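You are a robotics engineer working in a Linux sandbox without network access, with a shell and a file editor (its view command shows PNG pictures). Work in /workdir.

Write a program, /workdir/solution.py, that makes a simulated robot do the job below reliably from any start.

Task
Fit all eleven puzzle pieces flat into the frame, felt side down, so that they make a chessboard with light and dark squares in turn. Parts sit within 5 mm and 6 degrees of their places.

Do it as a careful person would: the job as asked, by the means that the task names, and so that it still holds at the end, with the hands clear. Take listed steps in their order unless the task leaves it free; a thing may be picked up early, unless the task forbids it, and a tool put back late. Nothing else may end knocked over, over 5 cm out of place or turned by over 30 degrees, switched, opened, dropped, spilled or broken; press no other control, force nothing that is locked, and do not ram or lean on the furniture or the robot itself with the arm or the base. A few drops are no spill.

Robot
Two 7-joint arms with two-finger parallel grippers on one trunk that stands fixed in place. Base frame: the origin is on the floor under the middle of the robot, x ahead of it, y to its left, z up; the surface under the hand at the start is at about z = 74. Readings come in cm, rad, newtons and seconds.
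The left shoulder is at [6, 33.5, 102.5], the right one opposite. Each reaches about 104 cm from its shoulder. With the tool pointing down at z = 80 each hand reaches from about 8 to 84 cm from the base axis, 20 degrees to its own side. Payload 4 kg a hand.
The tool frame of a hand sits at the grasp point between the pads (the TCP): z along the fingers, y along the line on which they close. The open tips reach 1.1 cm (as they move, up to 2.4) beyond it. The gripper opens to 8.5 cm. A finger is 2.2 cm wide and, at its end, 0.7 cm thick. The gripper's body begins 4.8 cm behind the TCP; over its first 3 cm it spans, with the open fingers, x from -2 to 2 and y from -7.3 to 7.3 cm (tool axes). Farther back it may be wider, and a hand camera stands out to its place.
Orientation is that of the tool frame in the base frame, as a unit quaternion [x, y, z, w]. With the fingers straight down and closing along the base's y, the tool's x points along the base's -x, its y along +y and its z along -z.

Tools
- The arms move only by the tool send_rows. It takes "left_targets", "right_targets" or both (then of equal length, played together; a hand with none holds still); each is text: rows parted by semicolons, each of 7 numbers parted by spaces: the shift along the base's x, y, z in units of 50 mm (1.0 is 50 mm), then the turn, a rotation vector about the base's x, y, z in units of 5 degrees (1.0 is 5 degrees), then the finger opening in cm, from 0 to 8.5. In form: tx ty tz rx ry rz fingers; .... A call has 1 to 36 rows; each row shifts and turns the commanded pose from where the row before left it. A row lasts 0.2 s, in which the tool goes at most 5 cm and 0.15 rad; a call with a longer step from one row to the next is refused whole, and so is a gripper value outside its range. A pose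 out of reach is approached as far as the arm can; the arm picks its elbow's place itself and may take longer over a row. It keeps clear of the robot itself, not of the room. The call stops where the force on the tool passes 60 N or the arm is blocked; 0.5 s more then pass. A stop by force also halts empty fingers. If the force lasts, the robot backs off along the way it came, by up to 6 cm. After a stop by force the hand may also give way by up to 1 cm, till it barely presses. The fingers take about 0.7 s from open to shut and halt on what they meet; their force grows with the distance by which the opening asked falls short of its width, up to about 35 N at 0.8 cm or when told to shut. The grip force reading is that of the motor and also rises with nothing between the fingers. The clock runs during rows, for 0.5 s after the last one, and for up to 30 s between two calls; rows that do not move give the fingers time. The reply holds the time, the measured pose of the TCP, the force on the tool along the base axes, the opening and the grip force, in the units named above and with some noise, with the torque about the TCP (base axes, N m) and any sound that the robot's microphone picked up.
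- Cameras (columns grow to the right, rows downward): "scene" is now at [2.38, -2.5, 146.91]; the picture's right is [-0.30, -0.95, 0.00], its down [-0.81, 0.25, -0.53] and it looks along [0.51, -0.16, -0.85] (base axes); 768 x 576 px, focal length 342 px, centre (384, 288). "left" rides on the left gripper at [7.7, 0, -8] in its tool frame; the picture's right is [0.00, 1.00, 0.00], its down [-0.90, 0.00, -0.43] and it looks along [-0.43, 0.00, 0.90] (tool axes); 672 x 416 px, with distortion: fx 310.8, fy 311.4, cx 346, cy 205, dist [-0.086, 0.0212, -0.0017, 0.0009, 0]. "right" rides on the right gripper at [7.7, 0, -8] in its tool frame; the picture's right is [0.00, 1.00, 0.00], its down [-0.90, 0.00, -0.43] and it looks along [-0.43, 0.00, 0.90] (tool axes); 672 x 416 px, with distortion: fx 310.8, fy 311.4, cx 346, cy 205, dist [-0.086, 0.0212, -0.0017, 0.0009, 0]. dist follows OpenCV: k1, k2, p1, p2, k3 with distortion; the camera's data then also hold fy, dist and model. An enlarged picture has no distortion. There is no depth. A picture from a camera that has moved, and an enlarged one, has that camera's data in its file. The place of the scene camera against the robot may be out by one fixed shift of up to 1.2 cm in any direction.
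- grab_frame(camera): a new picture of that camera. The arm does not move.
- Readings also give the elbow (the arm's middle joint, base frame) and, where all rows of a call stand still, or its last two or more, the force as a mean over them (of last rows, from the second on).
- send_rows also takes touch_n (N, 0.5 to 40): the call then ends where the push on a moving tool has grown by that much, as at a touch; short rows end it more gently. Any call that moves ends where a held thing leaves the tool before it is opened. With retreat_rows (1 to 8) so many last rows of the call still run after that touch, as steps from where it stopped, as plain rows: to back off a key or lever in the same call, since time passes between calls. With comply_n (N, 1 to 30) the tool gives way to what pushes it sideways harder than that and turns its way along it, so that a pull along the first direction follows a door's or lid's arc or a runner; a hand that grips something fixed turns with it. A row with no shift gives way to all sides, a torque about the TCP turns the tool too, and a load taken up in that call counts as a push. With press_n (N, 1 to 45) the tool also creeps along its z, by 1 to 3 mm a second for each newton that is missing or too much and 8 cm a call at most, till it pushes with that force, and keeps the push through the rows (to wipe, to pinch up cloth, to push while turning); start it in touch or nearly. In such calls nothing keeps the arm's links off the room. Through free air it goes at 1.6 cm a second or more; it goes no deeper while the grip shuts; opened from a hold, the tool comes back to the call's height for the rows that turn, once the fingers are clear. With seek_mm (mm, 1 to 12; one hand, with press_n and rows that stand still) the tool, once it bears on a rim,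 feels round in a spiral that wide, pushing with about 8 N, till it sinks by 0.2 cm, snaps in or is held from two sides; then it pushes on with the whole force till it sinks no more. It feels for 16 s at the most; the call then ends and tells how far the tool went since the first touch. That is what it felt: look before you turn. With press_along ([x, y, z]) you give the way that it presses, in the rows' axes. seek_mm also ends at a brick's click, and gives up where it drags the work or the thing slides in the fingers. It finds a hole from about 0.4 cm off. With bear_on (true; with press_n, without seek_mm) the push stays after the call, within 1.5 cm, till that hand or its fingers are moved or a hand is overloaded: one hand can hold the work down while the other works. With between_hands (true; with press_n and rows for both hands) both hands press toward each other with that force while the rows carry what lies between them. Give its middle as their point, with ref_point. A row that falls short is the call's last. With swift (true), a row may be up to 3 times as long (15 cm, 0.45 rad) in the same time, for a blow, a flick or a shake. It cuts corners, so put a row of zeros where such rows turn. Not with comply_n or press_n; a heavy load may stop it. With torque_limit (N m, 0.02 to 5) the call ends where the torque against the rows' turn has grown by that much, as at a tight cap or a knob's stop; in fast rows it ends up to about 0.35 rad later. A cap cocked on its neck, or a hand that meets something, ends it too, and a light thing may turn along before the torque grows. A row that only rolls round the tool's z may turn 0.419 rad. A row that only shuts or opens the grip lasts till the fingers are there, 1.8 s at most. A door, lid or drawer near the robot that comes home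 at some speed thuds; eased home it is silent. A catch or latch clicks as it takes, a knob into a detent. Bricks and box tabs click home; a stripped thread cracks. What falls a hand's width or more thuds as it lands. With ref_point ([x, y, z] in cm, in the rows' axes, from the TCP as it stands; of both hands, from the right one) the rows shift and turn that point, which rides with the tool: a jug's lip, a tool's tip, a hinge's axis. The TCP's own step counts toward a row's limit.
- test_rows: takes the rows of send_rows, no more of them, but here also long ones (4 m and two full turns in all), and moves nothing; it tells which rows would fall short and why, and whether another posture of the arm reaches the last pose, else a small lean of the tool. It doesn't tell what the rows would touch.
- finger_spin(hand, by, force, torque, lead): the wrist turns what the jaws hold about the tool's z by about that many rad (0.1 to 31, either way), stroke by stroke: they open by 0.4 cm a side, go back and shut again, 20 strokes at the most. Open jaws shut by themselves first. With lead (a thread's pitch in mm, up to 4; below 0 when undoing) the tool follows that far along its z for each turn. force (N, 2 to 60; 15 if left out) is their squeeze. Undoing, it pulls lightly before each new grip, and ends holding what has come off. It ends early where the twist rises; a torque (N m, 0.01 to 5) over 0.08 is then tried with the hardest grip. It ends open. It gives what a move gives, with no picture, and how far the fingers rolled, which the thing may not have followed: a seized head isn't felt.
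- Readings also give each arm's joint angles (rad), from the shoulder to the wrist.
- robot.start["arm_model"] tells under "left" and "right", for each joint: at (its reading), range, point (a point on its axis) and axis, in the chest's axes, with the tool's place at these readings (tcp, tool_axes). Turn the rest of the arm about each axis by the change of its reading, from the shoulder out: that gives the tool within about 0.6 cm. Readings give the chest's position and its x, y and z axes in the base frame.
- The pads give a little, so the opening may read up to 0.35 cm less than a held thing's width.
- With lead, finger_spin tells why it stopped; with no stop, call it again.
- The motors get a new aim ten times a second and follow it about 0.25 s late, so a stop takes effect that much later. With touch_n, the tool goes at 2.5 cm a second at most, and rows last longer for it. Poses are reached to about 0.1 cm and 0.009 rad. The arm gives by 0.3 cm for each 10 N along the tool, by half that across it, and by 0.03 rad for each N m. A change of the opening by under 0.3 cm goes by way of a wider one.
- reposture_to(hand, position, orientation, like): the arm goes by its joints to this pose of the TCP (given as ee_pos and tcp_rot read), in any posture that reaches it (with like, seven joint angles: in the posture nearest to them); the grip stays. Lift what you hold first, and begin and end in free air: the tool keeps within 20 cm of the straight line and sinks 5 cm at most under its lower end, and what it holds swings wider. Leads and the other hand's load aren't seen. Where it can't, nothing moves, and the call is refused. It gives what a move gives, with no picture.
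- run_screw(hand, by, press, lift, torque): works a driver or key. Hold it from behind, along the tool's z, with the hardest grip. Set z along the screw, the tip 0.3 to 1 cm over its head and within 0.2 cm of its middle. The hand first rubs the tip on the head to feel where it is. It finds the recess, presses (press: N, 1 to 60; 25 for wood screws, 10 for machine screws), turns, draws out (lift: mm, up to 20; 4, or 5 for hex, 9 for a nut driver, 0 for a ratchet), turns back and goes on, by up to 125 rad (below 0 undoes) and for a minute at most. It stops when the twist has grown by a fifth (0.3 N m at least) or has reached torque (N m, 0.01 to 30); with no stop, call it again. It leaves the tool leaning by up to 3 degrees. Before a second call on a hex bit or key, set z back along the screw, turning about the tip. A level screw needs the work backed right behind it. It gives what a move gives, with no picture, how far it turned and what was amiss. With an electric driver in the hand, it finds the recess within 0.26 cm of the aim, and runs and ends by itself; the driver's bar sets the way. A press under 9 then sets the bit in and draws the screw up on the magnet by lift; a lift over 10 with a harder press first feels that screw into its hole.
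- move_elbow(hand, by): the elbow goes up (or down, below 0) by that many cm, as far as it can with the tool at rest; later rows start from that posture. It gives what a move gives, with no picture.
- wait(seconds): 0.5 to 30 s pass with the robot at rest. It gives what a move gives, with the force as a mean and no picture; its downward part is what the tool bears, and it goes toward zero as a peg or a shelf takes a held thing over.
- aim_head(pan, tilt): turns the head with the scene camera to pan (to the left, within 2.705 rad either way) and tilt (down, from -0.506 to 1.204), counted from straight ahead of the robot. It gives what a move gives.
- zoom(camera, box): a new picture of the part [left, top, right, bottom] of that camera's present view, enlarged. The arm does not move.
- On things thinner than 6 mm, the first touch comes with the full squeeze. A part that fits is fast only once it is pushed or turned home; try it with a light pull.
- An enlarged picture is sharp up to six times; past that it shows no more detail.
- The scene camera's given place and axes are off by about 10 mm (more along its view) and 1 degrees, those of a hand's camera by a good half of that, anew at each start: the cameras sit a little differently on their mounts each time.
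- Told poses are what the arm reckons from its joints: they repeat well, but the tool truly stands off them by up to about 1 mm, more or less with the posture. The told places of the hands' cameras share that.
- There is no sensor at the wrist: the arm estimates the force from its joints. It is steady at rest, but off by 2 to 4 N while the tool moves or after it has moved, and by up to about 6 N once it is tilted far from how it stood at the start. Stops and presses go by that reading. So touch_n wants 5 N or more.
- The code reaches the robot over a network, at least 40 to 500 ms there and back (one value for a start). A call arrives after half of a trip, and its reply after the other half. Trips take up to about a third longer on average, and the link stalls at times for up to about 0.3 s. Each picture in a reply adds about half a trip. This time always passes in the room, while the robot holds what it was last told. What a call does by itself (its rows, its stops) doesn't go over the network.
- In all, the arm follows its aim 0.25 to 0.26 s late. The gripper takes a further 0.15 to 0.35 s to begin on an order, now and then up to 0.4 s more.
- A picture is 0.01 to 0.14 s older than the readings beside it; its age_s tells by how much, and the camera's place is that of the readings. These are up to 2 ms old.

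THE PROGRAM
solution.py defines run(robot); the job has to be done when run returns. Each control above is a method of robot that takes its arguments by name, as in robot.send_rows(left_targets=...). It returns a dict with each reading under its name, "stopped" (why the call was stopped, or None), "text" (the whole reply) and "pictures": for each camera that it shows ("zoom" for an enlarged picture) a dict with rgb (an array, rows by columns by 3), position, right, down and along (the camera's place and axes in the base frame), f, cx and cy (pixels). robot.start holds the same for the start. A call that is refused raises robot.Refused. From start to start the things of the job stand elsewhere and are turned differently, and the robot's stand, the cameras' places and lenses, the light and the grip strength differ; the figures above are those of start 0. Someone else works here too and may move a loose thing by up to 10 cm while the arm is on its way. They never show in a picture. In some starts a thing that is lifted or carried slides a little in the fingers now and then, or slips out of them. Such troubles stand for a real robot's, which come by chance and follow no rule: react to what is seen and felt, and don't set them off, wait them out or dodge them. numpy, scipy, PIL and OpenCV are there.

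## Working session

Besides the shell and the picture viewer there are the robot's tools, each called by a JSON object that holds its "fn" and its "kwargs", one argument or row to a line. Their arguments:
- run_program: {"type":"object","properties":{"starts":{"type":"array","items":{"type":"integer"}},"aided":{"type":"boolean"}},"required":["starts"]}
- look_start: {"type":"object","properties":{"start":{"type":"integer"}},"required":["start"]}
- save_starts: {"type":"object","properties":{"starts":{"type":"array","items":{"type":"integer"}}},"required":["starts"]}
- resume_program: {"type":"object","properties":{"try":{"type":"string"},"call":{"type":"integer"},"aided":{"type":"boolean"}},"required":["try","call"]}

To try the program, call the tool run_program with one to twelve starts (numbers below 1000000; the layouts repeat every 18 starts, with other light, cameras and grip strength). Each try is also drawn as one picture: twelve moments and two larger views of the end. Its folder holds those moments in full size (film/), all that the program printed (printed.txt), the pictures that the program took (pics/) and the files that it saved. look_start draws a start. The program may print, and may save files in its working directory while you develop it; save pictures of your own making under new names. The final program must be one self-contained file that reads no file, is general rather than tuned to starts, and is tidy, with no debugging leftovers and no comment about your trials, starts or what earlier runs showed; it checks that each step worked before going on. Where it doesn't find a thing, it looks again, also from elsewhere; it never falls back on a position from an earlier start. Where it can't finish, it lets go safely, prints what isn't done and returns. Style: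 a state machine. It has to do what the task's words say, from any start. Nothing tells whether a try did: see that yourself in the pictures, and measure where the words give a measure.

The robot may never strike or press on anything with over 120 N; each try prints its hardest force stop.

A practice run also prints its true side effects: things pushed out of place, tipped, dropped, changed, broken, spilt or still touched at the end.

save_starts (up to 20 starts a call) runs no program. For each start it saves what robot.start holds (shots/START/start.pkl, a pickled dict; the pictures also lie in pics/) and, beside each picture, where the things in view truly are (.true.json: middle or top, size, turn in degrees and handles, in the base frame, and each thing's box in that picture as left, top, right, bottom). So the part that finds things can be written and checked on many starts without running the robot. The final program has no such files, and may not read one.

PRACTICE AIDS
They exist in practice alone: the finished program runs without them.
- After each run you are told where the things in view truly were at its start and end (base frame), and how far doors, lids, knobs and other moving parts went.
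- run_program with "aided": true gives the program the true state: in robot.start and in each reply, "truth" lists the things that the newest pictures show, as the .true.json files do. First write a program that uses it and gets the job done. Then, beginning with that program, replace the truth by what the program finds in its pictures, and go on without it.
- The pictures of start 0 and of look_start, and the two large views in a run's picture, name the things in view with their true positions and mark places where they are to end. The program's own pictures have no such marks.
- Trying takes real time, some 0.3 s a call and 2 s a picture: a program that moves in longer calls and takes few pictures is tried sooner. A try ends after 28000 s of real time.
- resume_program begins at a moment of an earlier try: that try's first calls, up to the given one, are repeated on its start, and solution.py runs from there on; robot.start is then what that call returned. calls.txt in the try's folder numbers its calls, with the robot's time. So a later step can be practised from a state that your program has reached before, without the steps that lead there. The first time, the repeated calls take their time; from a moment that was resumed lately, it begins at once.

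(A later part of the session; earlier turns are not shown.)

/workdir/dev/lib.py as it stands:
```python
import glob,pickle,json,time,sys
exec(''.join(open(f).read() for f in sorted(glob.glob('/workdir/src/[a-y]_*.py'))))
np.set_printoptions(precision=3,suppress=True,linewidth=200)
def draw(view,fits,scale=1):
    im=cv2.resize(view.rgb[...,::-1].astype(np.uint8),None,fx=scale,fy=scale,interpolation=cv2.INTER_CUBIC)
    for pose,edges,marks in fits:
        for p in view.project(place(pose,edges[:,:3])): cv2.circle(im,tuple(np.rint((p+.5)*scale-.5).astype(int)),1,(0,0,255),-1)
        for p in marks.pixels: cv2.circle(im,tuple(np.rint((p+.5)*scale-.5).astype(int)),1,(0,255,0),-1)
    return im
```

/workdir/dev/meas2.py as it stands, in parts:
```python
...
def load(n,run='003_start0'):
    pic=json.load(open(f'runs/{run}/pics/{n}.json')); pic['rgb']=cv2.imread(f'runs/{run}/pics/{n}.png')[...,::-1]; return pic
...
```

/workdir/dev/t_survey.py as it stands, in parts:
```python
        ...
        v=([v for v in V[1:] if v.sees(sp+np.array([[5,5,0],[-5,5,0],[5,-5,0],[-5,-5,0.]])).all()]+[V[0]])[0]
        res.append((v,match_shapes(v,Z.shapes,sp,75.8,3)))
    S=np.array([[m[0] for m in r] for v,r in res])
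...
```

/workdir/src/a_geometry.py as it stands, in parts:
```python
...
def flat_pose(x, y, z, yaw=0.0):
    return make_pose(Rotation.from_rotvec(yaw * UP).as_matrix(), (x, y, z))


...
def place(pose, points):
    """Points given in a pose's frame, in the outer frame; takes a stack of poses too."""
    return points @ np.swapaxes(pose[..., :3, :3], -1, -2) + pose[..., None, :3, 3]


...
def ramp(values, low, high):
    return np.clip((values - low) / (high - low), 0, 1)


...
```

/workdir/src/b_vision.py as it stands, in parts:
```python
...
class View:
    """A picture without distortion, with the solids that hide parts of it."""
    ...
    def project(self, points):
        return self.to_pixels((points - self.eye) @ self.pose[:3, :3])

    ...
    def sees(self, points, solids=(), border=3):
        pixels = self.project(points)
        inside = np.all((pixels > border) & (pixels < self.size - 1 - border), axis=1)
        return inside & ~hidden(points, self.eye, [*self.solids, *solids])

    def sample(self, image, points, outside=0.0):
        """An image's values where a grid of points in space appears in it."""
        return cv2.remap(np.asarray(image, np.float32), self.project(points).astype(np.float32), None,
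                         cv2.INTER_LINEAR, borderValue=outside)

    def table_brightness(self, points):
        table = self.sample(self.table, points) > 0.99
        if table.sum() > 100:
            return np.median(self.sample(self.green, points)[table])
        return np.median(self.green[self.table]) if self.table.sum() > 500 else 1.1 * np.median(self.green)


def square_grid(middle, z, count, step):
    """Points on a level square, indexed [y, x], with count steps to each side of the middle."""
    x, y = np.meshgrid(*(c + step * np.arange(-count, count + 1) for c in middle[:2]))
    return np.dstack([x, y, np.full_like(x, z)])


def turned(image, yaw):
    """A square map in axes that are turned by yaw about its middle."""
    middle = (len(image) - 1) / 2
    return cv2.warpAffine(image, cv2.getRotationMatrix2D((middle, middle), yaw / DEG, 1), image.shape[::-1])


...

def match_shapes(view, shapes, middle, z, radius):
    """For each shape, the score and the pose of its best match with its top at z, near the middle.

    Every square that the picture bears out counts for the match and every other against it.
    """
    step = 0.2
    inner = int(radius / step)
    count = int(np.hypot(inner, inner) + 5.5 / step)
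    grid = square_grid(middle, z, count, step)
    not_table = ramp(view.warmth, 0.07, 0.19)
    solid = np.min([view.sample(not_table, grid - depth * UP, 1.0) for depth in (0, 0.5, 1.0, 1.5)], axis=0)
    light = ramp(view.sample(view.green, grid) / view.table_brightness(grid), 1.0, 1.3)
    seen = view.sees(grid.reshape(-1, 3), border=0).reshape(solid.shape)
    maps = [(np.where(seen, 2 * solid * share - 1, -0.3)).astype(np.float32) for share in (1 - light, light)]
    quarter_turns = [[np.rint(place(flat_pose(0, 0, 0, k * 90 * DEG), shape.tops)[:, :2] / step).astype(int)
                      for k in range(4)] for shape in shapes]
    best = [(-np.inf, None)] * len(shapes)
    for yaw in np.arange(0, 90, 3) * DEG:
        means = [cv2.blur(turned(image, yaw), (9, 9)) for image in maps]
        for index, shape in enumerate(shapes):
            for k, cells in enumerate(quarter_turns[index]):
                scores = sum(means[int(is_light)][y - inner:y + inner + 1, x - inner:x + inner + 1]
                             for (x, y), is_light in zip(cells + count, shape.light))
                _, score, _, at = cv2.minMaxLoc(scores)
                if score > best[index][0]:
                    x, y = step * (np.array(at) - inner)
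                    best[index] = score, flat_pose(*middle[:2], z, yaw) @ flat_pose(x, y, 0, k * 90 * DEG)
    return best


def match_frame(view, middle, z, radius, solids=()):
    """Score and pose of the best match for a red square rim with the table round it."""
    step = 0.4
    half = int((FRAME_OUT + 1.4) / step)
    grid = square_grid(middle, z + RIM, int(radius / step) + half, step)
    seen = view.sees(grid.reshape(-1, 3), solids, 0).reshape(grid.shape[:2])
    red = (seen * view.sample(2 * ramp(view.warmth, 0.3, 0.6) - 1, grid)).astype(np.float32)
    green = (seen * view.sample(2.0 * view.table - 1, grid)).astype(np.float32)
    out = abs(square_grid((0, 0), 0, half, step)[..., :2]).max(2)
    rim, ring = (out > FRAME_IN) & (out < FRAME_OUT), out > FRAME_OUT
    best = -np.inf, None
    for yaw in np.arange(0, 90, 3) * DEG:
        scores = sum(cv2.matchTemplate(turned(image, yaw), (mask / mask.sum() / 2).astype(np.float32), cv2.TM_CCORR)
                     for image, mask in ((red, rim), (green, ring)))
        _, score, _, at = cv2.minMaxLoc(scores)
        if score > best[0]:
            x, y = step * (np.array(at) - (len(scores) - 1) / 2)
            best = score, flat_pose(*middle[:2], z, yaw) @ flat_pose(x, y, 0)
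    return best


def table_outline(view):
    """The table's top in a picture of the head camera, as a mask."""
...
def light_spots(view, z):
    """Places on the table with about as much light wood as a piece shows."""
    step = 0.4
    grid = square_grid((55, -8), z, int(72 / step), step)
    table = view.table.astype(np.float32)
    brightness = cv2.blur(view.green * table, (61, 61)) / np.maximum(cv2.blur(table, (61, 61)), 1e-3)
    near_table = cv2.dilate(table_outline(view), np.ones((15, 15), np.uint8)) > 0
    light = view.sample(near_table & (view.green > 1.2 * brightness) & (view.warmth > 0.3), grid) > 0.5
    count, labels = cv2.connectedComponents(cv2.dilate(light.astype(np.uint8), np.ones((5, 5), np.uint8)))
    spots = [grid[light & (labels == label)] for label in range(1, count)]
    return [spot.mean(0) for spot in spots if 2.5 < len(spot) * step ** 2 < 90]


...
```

```bash
cd /workdir && df -h . | tail -1 && python - <<'E'
import re
p='src/b_vision.py'; s=open(p).read()
a=s.index('def match_shapes'); b=s.index('def match_frame')
s=s[:a]+'''def match_shapes(view, shapes, plane, radius):
    """For each shape, the score and the pose of its best match with its top in the plane, near its origin.

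    Every square that the picture bears out counts for the match and every other against it.
    """
    step = 0.2
    inner = int(radius / step)
    count = int(np.hypot(inner, inner) + 5.5 / step)
    grid = place(plane, square_grid((0, 0), 0, count, step))
    not_table = ramp(view.warmth, 0.07, 0.19)
    solid = np.min([view.sample(not_table, grid - depth * plane[:3, 2], 1.0) for depth in (0, 0.5, 1.0, 1.5)], axis=0)
    light = ramp(view.sample(view.green, grid) / view.table_brightness(grid), 1.0, 1.3)
    seen = view.sees(grid.reshape(-1, 3), border=0).reshape(solid.shape)
    maps = [(np.where(seen, 2 * solid * share - 1, -0.3)).astype(np.float32) for share in (1 - light, light)]
    quarter_turns = [[np.rint(place(flat_pose(0, 0, 0, k * 90 * DEG), shape.tops)[:, :2] / step).astype(int)
                      for k in range(4)] for shape in shapes]
    best = [(-np.inf, None)] * len(shapes)
    for yaw in np.arange(0, 90, 3) * DEG:
        means = [cv2.blur(turned(image, yaw), (9, 9)) for image in maps]
        for index, shape in enumerate(shapes):
            for k, cells in enumerate(quarter_turns[index]):
                scores = sum(means[int(is_light)][y - inner:y + inner + 1, x - inner:x + inner + 1]
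                             for (x, y), is_light in zip(cells + count, shape.light))
                _, score, _, at = cv2.minMaxLoc(scores)
                if score > best[index][0]:
                    x, y = step * (np.array(at) - inner)
                    best[index] = score, plane @ flat_pose(0, 0, 0, yaw) @ flat_pose(x, y, 0, k * 90 * DEG)
    return best


'''+s[b:]
s=s.replace('''    green = (seen * view.sample(2.0 * view.table - 1, grid)).astype(np.float32)
''','''    green = (seen * (2 * np.maximum(*(view.sample(view.table, grid - down * UP) for down in (0, RIM))) - 1)).astype(np.float32)
''')
s=s.replace('''    near_table = cv2.dilate(table_outline(view), np.ones((15, 15), np.uint8)) > 0
    light = view.sample(near_table & (view.green > 1.2 * brightness) & (view.warmth > 0.3), grid) > 0.5
''','''    on_table = cv2.erode(table_outline(view), np.ones((5, 5), np.uint8)) > 0
    light = view.sample(on_table & (view.green > 1.2 * brightness) & (view.warmth > 0.3), grid) > 0.5
''')
open(p,'w').write(s)
p='dev/t_survey.py'; s=open(p).read()
s=s.replace('match_shapes(v,Z.shapes,sp,75.8,3)','match_shapes(v,Z.shapes,flat_pose(*sp),3)')
open(p,'w').write(s)
E
python dev/t_survey.py; python - <<'E'
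import pickle
s=pickle.load(open('/workdir/shots/0/start.pkl','rb'))
print([k for k in s]); print(s['chest position'], s['pictures']['left'].keys())
for k in range(18):
    s=pickle.load(open(f'/workdir/shots/{k}/start.pkl','rb')); print(s['chest position'],s['left_ee_pos'],s['right_ee_pos'],s['right_joint angles'])
E
```

```text
/dev/vda        252G  1.7G   80G   2% /
0.9618825912475586 [438, 465, 320, 433, 629, 548, 380, 380, 380, 380, 629]
0 frame 0.70 0.80 [-1.     0.159] -0.6 16 others [ 3.8 -3.   2.5  2.9  2. ] 0.9s
    5.8/+1.0/0.92/1.0/-2 5.9/+1.9/1.00/1.6/-1 5.7/+1.2/1.00/1.4/-1 4.8/+1.0/1.00/1.0/-1 5.9/+1.9/1.00/1.5/0 5.0/+1.0/0.90/0.8/-1 5.8/+1.0/0.98/0.7/-1 5.7/+0.9/1.00/1.6/-0 6.0/+1.8/0.93/1.0/-0 5.8/+1.8/0.93/1.2/-1 5.7/+2.0/1.00/0.9/-1
1 frame 0.64 0.76 [1.509 0.824] -1.1 17 others [ 3.8 -3.1  2.5  3.1  2.5  4.2] 0.9s
    5.8/+1.0/1.00/1.3/-1 5.7/+1.9/1.00/1.4/-0 5.8/+1.4/1.00/1.8/-1 4.8/+1.0/1.00/2.0/-1 5.7/+1.8/1.00/1.5/-0 4.9/+1.0/1.00/2.1/-1 5.5/+0.9/1.00/2.0/-0 5.5/+0.9/0.95/1.1/-0 5.9/+1.7/1.00/2.1/-1 5.8/+1.6/1.00/1.8/-0 6.0/+2.0/0.93/1.9/-0
2 frame 0.58 0.75 [ 1.575 -0.714] 0.9 16 others [ 4.  -3.   2.8  3.2  4.4] 0.8s
    5.8/+0.9/0.83/2.1/1 5.8/+1.9/0.83/2.6/0 5.6/+1.7/0.75/1.8/0 4.8/+1.0/0.95/1.4/0* 5.2/+1.5/0.85/3.0/1 4.9/+1.0/1.00/1.3/0 5.8/+1.0/0.83/1.3/-1 5.9/+1.0/0.69/2.1/2 5.7/+1.6/0.88/0.9/0 5.9/+1.9/0.83/1.6/1 6.0/+2.0/0.92/0.8/1
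5 frame 0.63 0.98 [0.07  0.983] 0.8 15 others [ 3.8 -3.   3.3  3.2] 0.8s
    5.6/+0.9/1.00/0.8/0 5.9/+1.8/1.00/0.6/1 5.8/+1.8/1.00/0.9/0 4.9/+1.0/1.00/1.2/1 5.7/+1.7/0.97/0.7/0 4.9/+1.0/1.00/1.2/0 6.0/+1.0/0.98/1.1/1 5.6/+0.9/1.00/1.0/0 5.9/+1.7/1.00/1.1/0 5.6/+1.6/1.00/0.8/1 5.8/+1.9/1.00/1.1/1
6 frame 0.55 1.00 [0.616 1.044] -0.3 15 others [ 3.6 -2.9  3.6  3.2] 0.8s
    5.9/+1.0/1.00/1.2/0 5.7/+1.7/1.00/1.2/-1 5.7/+1.2/1.00/1.2/-1 4.9/+1.0/0.98/1.6/-0 5.9/+1.3/1.00/1.1/-0 4.9/+1.0/1.00/1.4/-0 5.8/+1.0/0.98/1.5/-0 5.9/+1.0/1.00/1.3/0 5.9/+1.5/1.00/1.7/-0 5.9/+1.8/1.00/1.5/-0 5.9/+2.0/1.00/1.4/0
7 frame 0.66 0.93 [-0.236 -1.783] -0.1 15 others [ 3.7 -3.   3.1  3.4] 0.8s
    5.8/+1.0/0.92/2.3/-0 5.8/+1.7/0.78/2.7/-1 5.9/+1.9/0.83/2.1/0 4.8/+1.0/1.00/2.1/0 5.7/+1.6/1.00/2.0/-1 4.5/+0.6/1.00/1.9/0* 5.5/+0.8/0.83/2.2/0 5.9/+1.0/0.98/2.1/-1 5.7/+1.1/0.95/2.4/-0 5.8/+1.9/1.00/2.1/0 5.6/+1.8/1.00/2.3/-1
8 frame 0.63 0.67 [-1.697 -0.205] 0.6 12 others [-2.5] 0.6s
    5.6/+0.9/1.00/1.9/1 5.8/+1.9/1.00/1.6/1 3.6/-0.6/0.32/36.8/-69* 4.9/+1.0/0.94/3.2/1 5.4/+1.7/1.00/1.7/0 4.8/+1.0/1.00/2.1/0 5.5/+0.9/0.98/2.7/1 4.3/+0.9/0.48/1.8/1 5.9/+1.5/1.00/2.4/1 5.7/+1.8/0.98/2.9/1 5.9/+1.9/0.92/2.3/1
9 frame 0.61 0.52 [-1.663 -0.009] -0.4 15 others [ 3.9 -2.9  3.7  3. ] 0.8s
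    5.7/+1.0/1.00/1.7/0 5.8/+1.5/0.92/1.2/1 6.0/+1.7/1.00/0.9/0 4.9/+1.0/1.00/1.5/1 5.5/+1.7/1.00/1.0/0 5.0/+1.0/1.00/1.1/0 5.7/+0.8/0.97/1.4/0 5.7/+1.0/1.00/1.3/0 5.8/+1.9/1.00/1.3/1 5.8/+1.6/1.00/1.3/-0 5.7/+1.9/1.00/1.7/-0
12 frame 0.69 0.50 [ 0.254 -0.659] -0.0 15 others [ 3.8 -3.   2.5  2.8] 0.8s
    5.6/+0.9/1.00/0.7/-0 5.2/+1.5/1.00/0.5/0 5.6/-0.0/1.00/0.1/-0 4.5/+1.0/0.90/0.6/-0 5.7/+1.7/0.92/0.4/0 4.8/+1.0/1.00/0.7/0 5.6/+0.9/0.97/1.0/-0 5.4/+0.9/1.00/0.8/0 5.7/+1.5/0.98/1.1/0 5.6/+1.7/0.98/0.7/1 5.8/+1.9/0.89/0.6/1
13 frame 0.74 0.57 [1.039 0.584] -1.5 17 others [ 3.6  3.8 -3.1  2.5  3.1  2.5] 0.9s
    5.6/+1.0/0.92/1.2/-1 4.8/+1.5/0.83/1.7/-1 5.6/+1.7/0.95/1.1/-1 4.9/+1.0/0.98/1.3/-1 5.5/+1.7/0.83/1.8/-0 4.9/+1.0/1.00/1.5/-1 5.3/+0.9/0.99/1.7/-1* 5.7/+0.9/1.00/0.6/-0 5.7/+1.7/1.00/1.5/-0 5.4/+1.7/0.98/1.3/-1 5.7/+2.0/1.00/1.2/-1
15 frame 0.61 0.75 [ 0.326 -0.573] 0.7 16 others [-3.   4.4  2.3  3.3  3.2] 0.8s
    5.9/+1.0/0.98/1.2/0 5.8/+1.8/0.97/1.8/1 5.7/+1.3/1.00/1.1/0 4.7/+1.0/0.90/0.6/1 5.8/+1.8/0.92/1.4/0 4.9/+1.0/0.98/0.5/1 5.9/+1.0/1.00/0.3/1 5.8/+1.0/1.00/1.5/1 5.8/+1.9/0.93/0.1/1 5.9/+1.8/0.95/0.8/0 5.9/+1.9/1.00/1.0/1
16 frame 0.64 0.94 [1.017 1.42 ] 0.1 16 others [ 3.5  4.  -2.9  2.5  3.1] 0.8s
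    5.8/+1.0/1.00/1.9/1 5.7/+1.6/1.00/1.8/1 5.9/+1.7/1.00/1.5/1 4.8/+1.0/1.00/1.5/-0 5.8/+1.6/1.00/1.6/1 4.9/+0.9/1.00/1.6/0 5.8/+0.9/1.00/1.7/1 5.4/+0.9/1.00/1.6/1* 5.7/+1.6/1.00/1.9/0 5.9/+1.7/0.86/1.4/1 5.9/+2.0/1.00/1.5/0
['stopped', 'text', 'clock', 'left_ee_pos', 'left_tcp_rot', 'left_contact_force', 'left_moment', 'left_grip_width', 'left_gripper_force', 'left_joint angles', 'left_elbow', 'right_ee_pos', 'right_tcp_rot', 'right_contact_force', 'right_moment', 'right_grip_width', 'right_gripper_force', 'right_joint angles', 'right_elbow', 'chest position', 'chest axes', 'head pan, tilt', 'pictures', 'arm_model']
[0.01, -0.0, 102.46] dict_keys(['position', 'right', 'down', 'along', 'f', 'cx', 'cy', 'fy', 'dist', 'model', 'age_s', 'rgb'])
[0.01, -0.0, 102.46] [42.56, 17.43, 106.45] [49.81, -21.77, 105.02] [-0.349, 0.52, -0.997, 1.393, 0.433, 1.457, 2.508]
[-0.01, -0.01, 102.47] [44.03, 13.36, 107.22] [46.81, -27.65, 102.31] [-0.693, 0.674, -1.445, 1.588, 0.672, 1.478, 2.349]
[-0.0, -0.01, 102.48] [49.27, 22.96, 99.58] [43.02, -16.33, 108.26] [-0.143, 0.314, -0.782, 1.461, 0.22, 1.457, 2.501]
[0.0, -0.01, 102.48] [44.63, 10.87, 107.65] [45.76, -29.36, 104.35] [-0.77, 0.646, -1.496, 1.576, 0.644, 1.52, 2.395]
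[-0.0, -0.01, 102.49] [43.34, 15.38, 108.45] [48.5, -24.54, 102.77] [-0.524, 0.579, -1.197, 1.51, 0.541, 1.421, 2.442]
[0.0, -0.01, 102.49] [48.7, 24.12, 100.58] [52.18, -15.05, 100.86] [-0.04, 0.571, -0.709, 1.342, 0.367, 1.36, 2.478]
[-0.01, -0.0, 102.49] [50.48, 20.2, 105.31] [48.19, -25.21, 107.93] [-0.545, 0.538, -1.237, 1.391, 0.506, 1.559, 2.489]
[-0.0, 0.01, 102.48] [46.88, 27.5, 102.0] [52.59, -13.58, 100.46] [0.0, 0.593, -0.696, 1.314, 0.374, 1.363, 2.456]
[0.0, 0.0, 102.47] [45.24, 7.81, 102.43] [50.78, -36.34, 99.89] [0.599, 0.518, 1.061, 1.574, -0.463, 1.323, -2.62]
[-0.0, -0.0, 102.49] [43.65, 14.51, 107.6] [43.03, -16.18, 108.13] [-0.133, 0.318, -0.777, 1.461, 0.223, 1.456, 2.499]
[-0.01, 0.0, 102.48] [42.2, 18.2, 107.29] [51.08, -18.57, 103.03] [-0.192, 0.538, -0.845, 1.37, 0.4, 1.407, 2.496]
[0.01, -0.02, 102.48] [51.64, 16.89, 98.93] [52.95, -33.58, 100.42] [-0.653, 0.686, -1.175, 1.44, 0.632, 1.429, 2.616]
[0.01, 0.0, 102.48] [48.25, 25.03, 100.46] [49.83, -21.61, 105.58] [-0.302, 0.487, -0.904, 1.379, 0.379, 1.454, 2.555]
[0.01, -0.02, 102.48] [50.7, 19.47, 100.38] [50.57, -19.94, 104.0] [-0.264, 0.534, -0.923, 1.375, 0.422, 1.435, 2.492]
[0.01, 0.03, 102.48] [44.71, 10.85, 105.34] [48.5, -24.55, 104.03] [-0.482, 0.515, -1.089, 1.482, 0.457, 1.419, 2.519]
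[0.0, 0.02, 102.47] [50.92, 18.91, 101.5] [49.48, -22.46, 103.26] [-0.351, 0.503, -0.942, 1.454, 0.407, 1.391, 2.536]
[0.0, 0.01, 102.47] [51.5, 17.36, 102.32] [50.87, -19.23, 99.73] [-0.236, 0.571, -0.887, 1.461, 0.449, 1.319, 2.459]
[0.0, -0.01, 102.47] [50.86, 19.11, 99.81] [44.82, -30.66, 106.27] [-0.831, 0.611, -1.527, 1.557, 0.611, 1.557, 2.445]
```

```bash
cd /workdir && cat > /tmp/t8.py <<'E'
exec(open('dev/lib.py').read())
L=pickle.load(open(f'runs/005_start8/log.pkl','rb'))
v=View(L[0]['pic']); im=v.rgb[...,::-1].astype(np.uint8).copy()
for p in v.project(np.array(light_spots(v,75.8))): cv2.circle(im,tuple(p.astype(int)),12,(0,0,255),1)
c,_=cv2.findContours(table_outline(v),cv2.RETR_EXTERNAL,cv2.CHAIN_APPROX_SIMPLE); cv2.drawContours(im,c,-1,(255,0,0),1)
cv2.imwrite('/tmp/t8.png',cv2.resize(im[60:420,130:768],None,fx=1.6,fy=1.6))
E
python /tmp/t8.py
```

```text
(no output)
```

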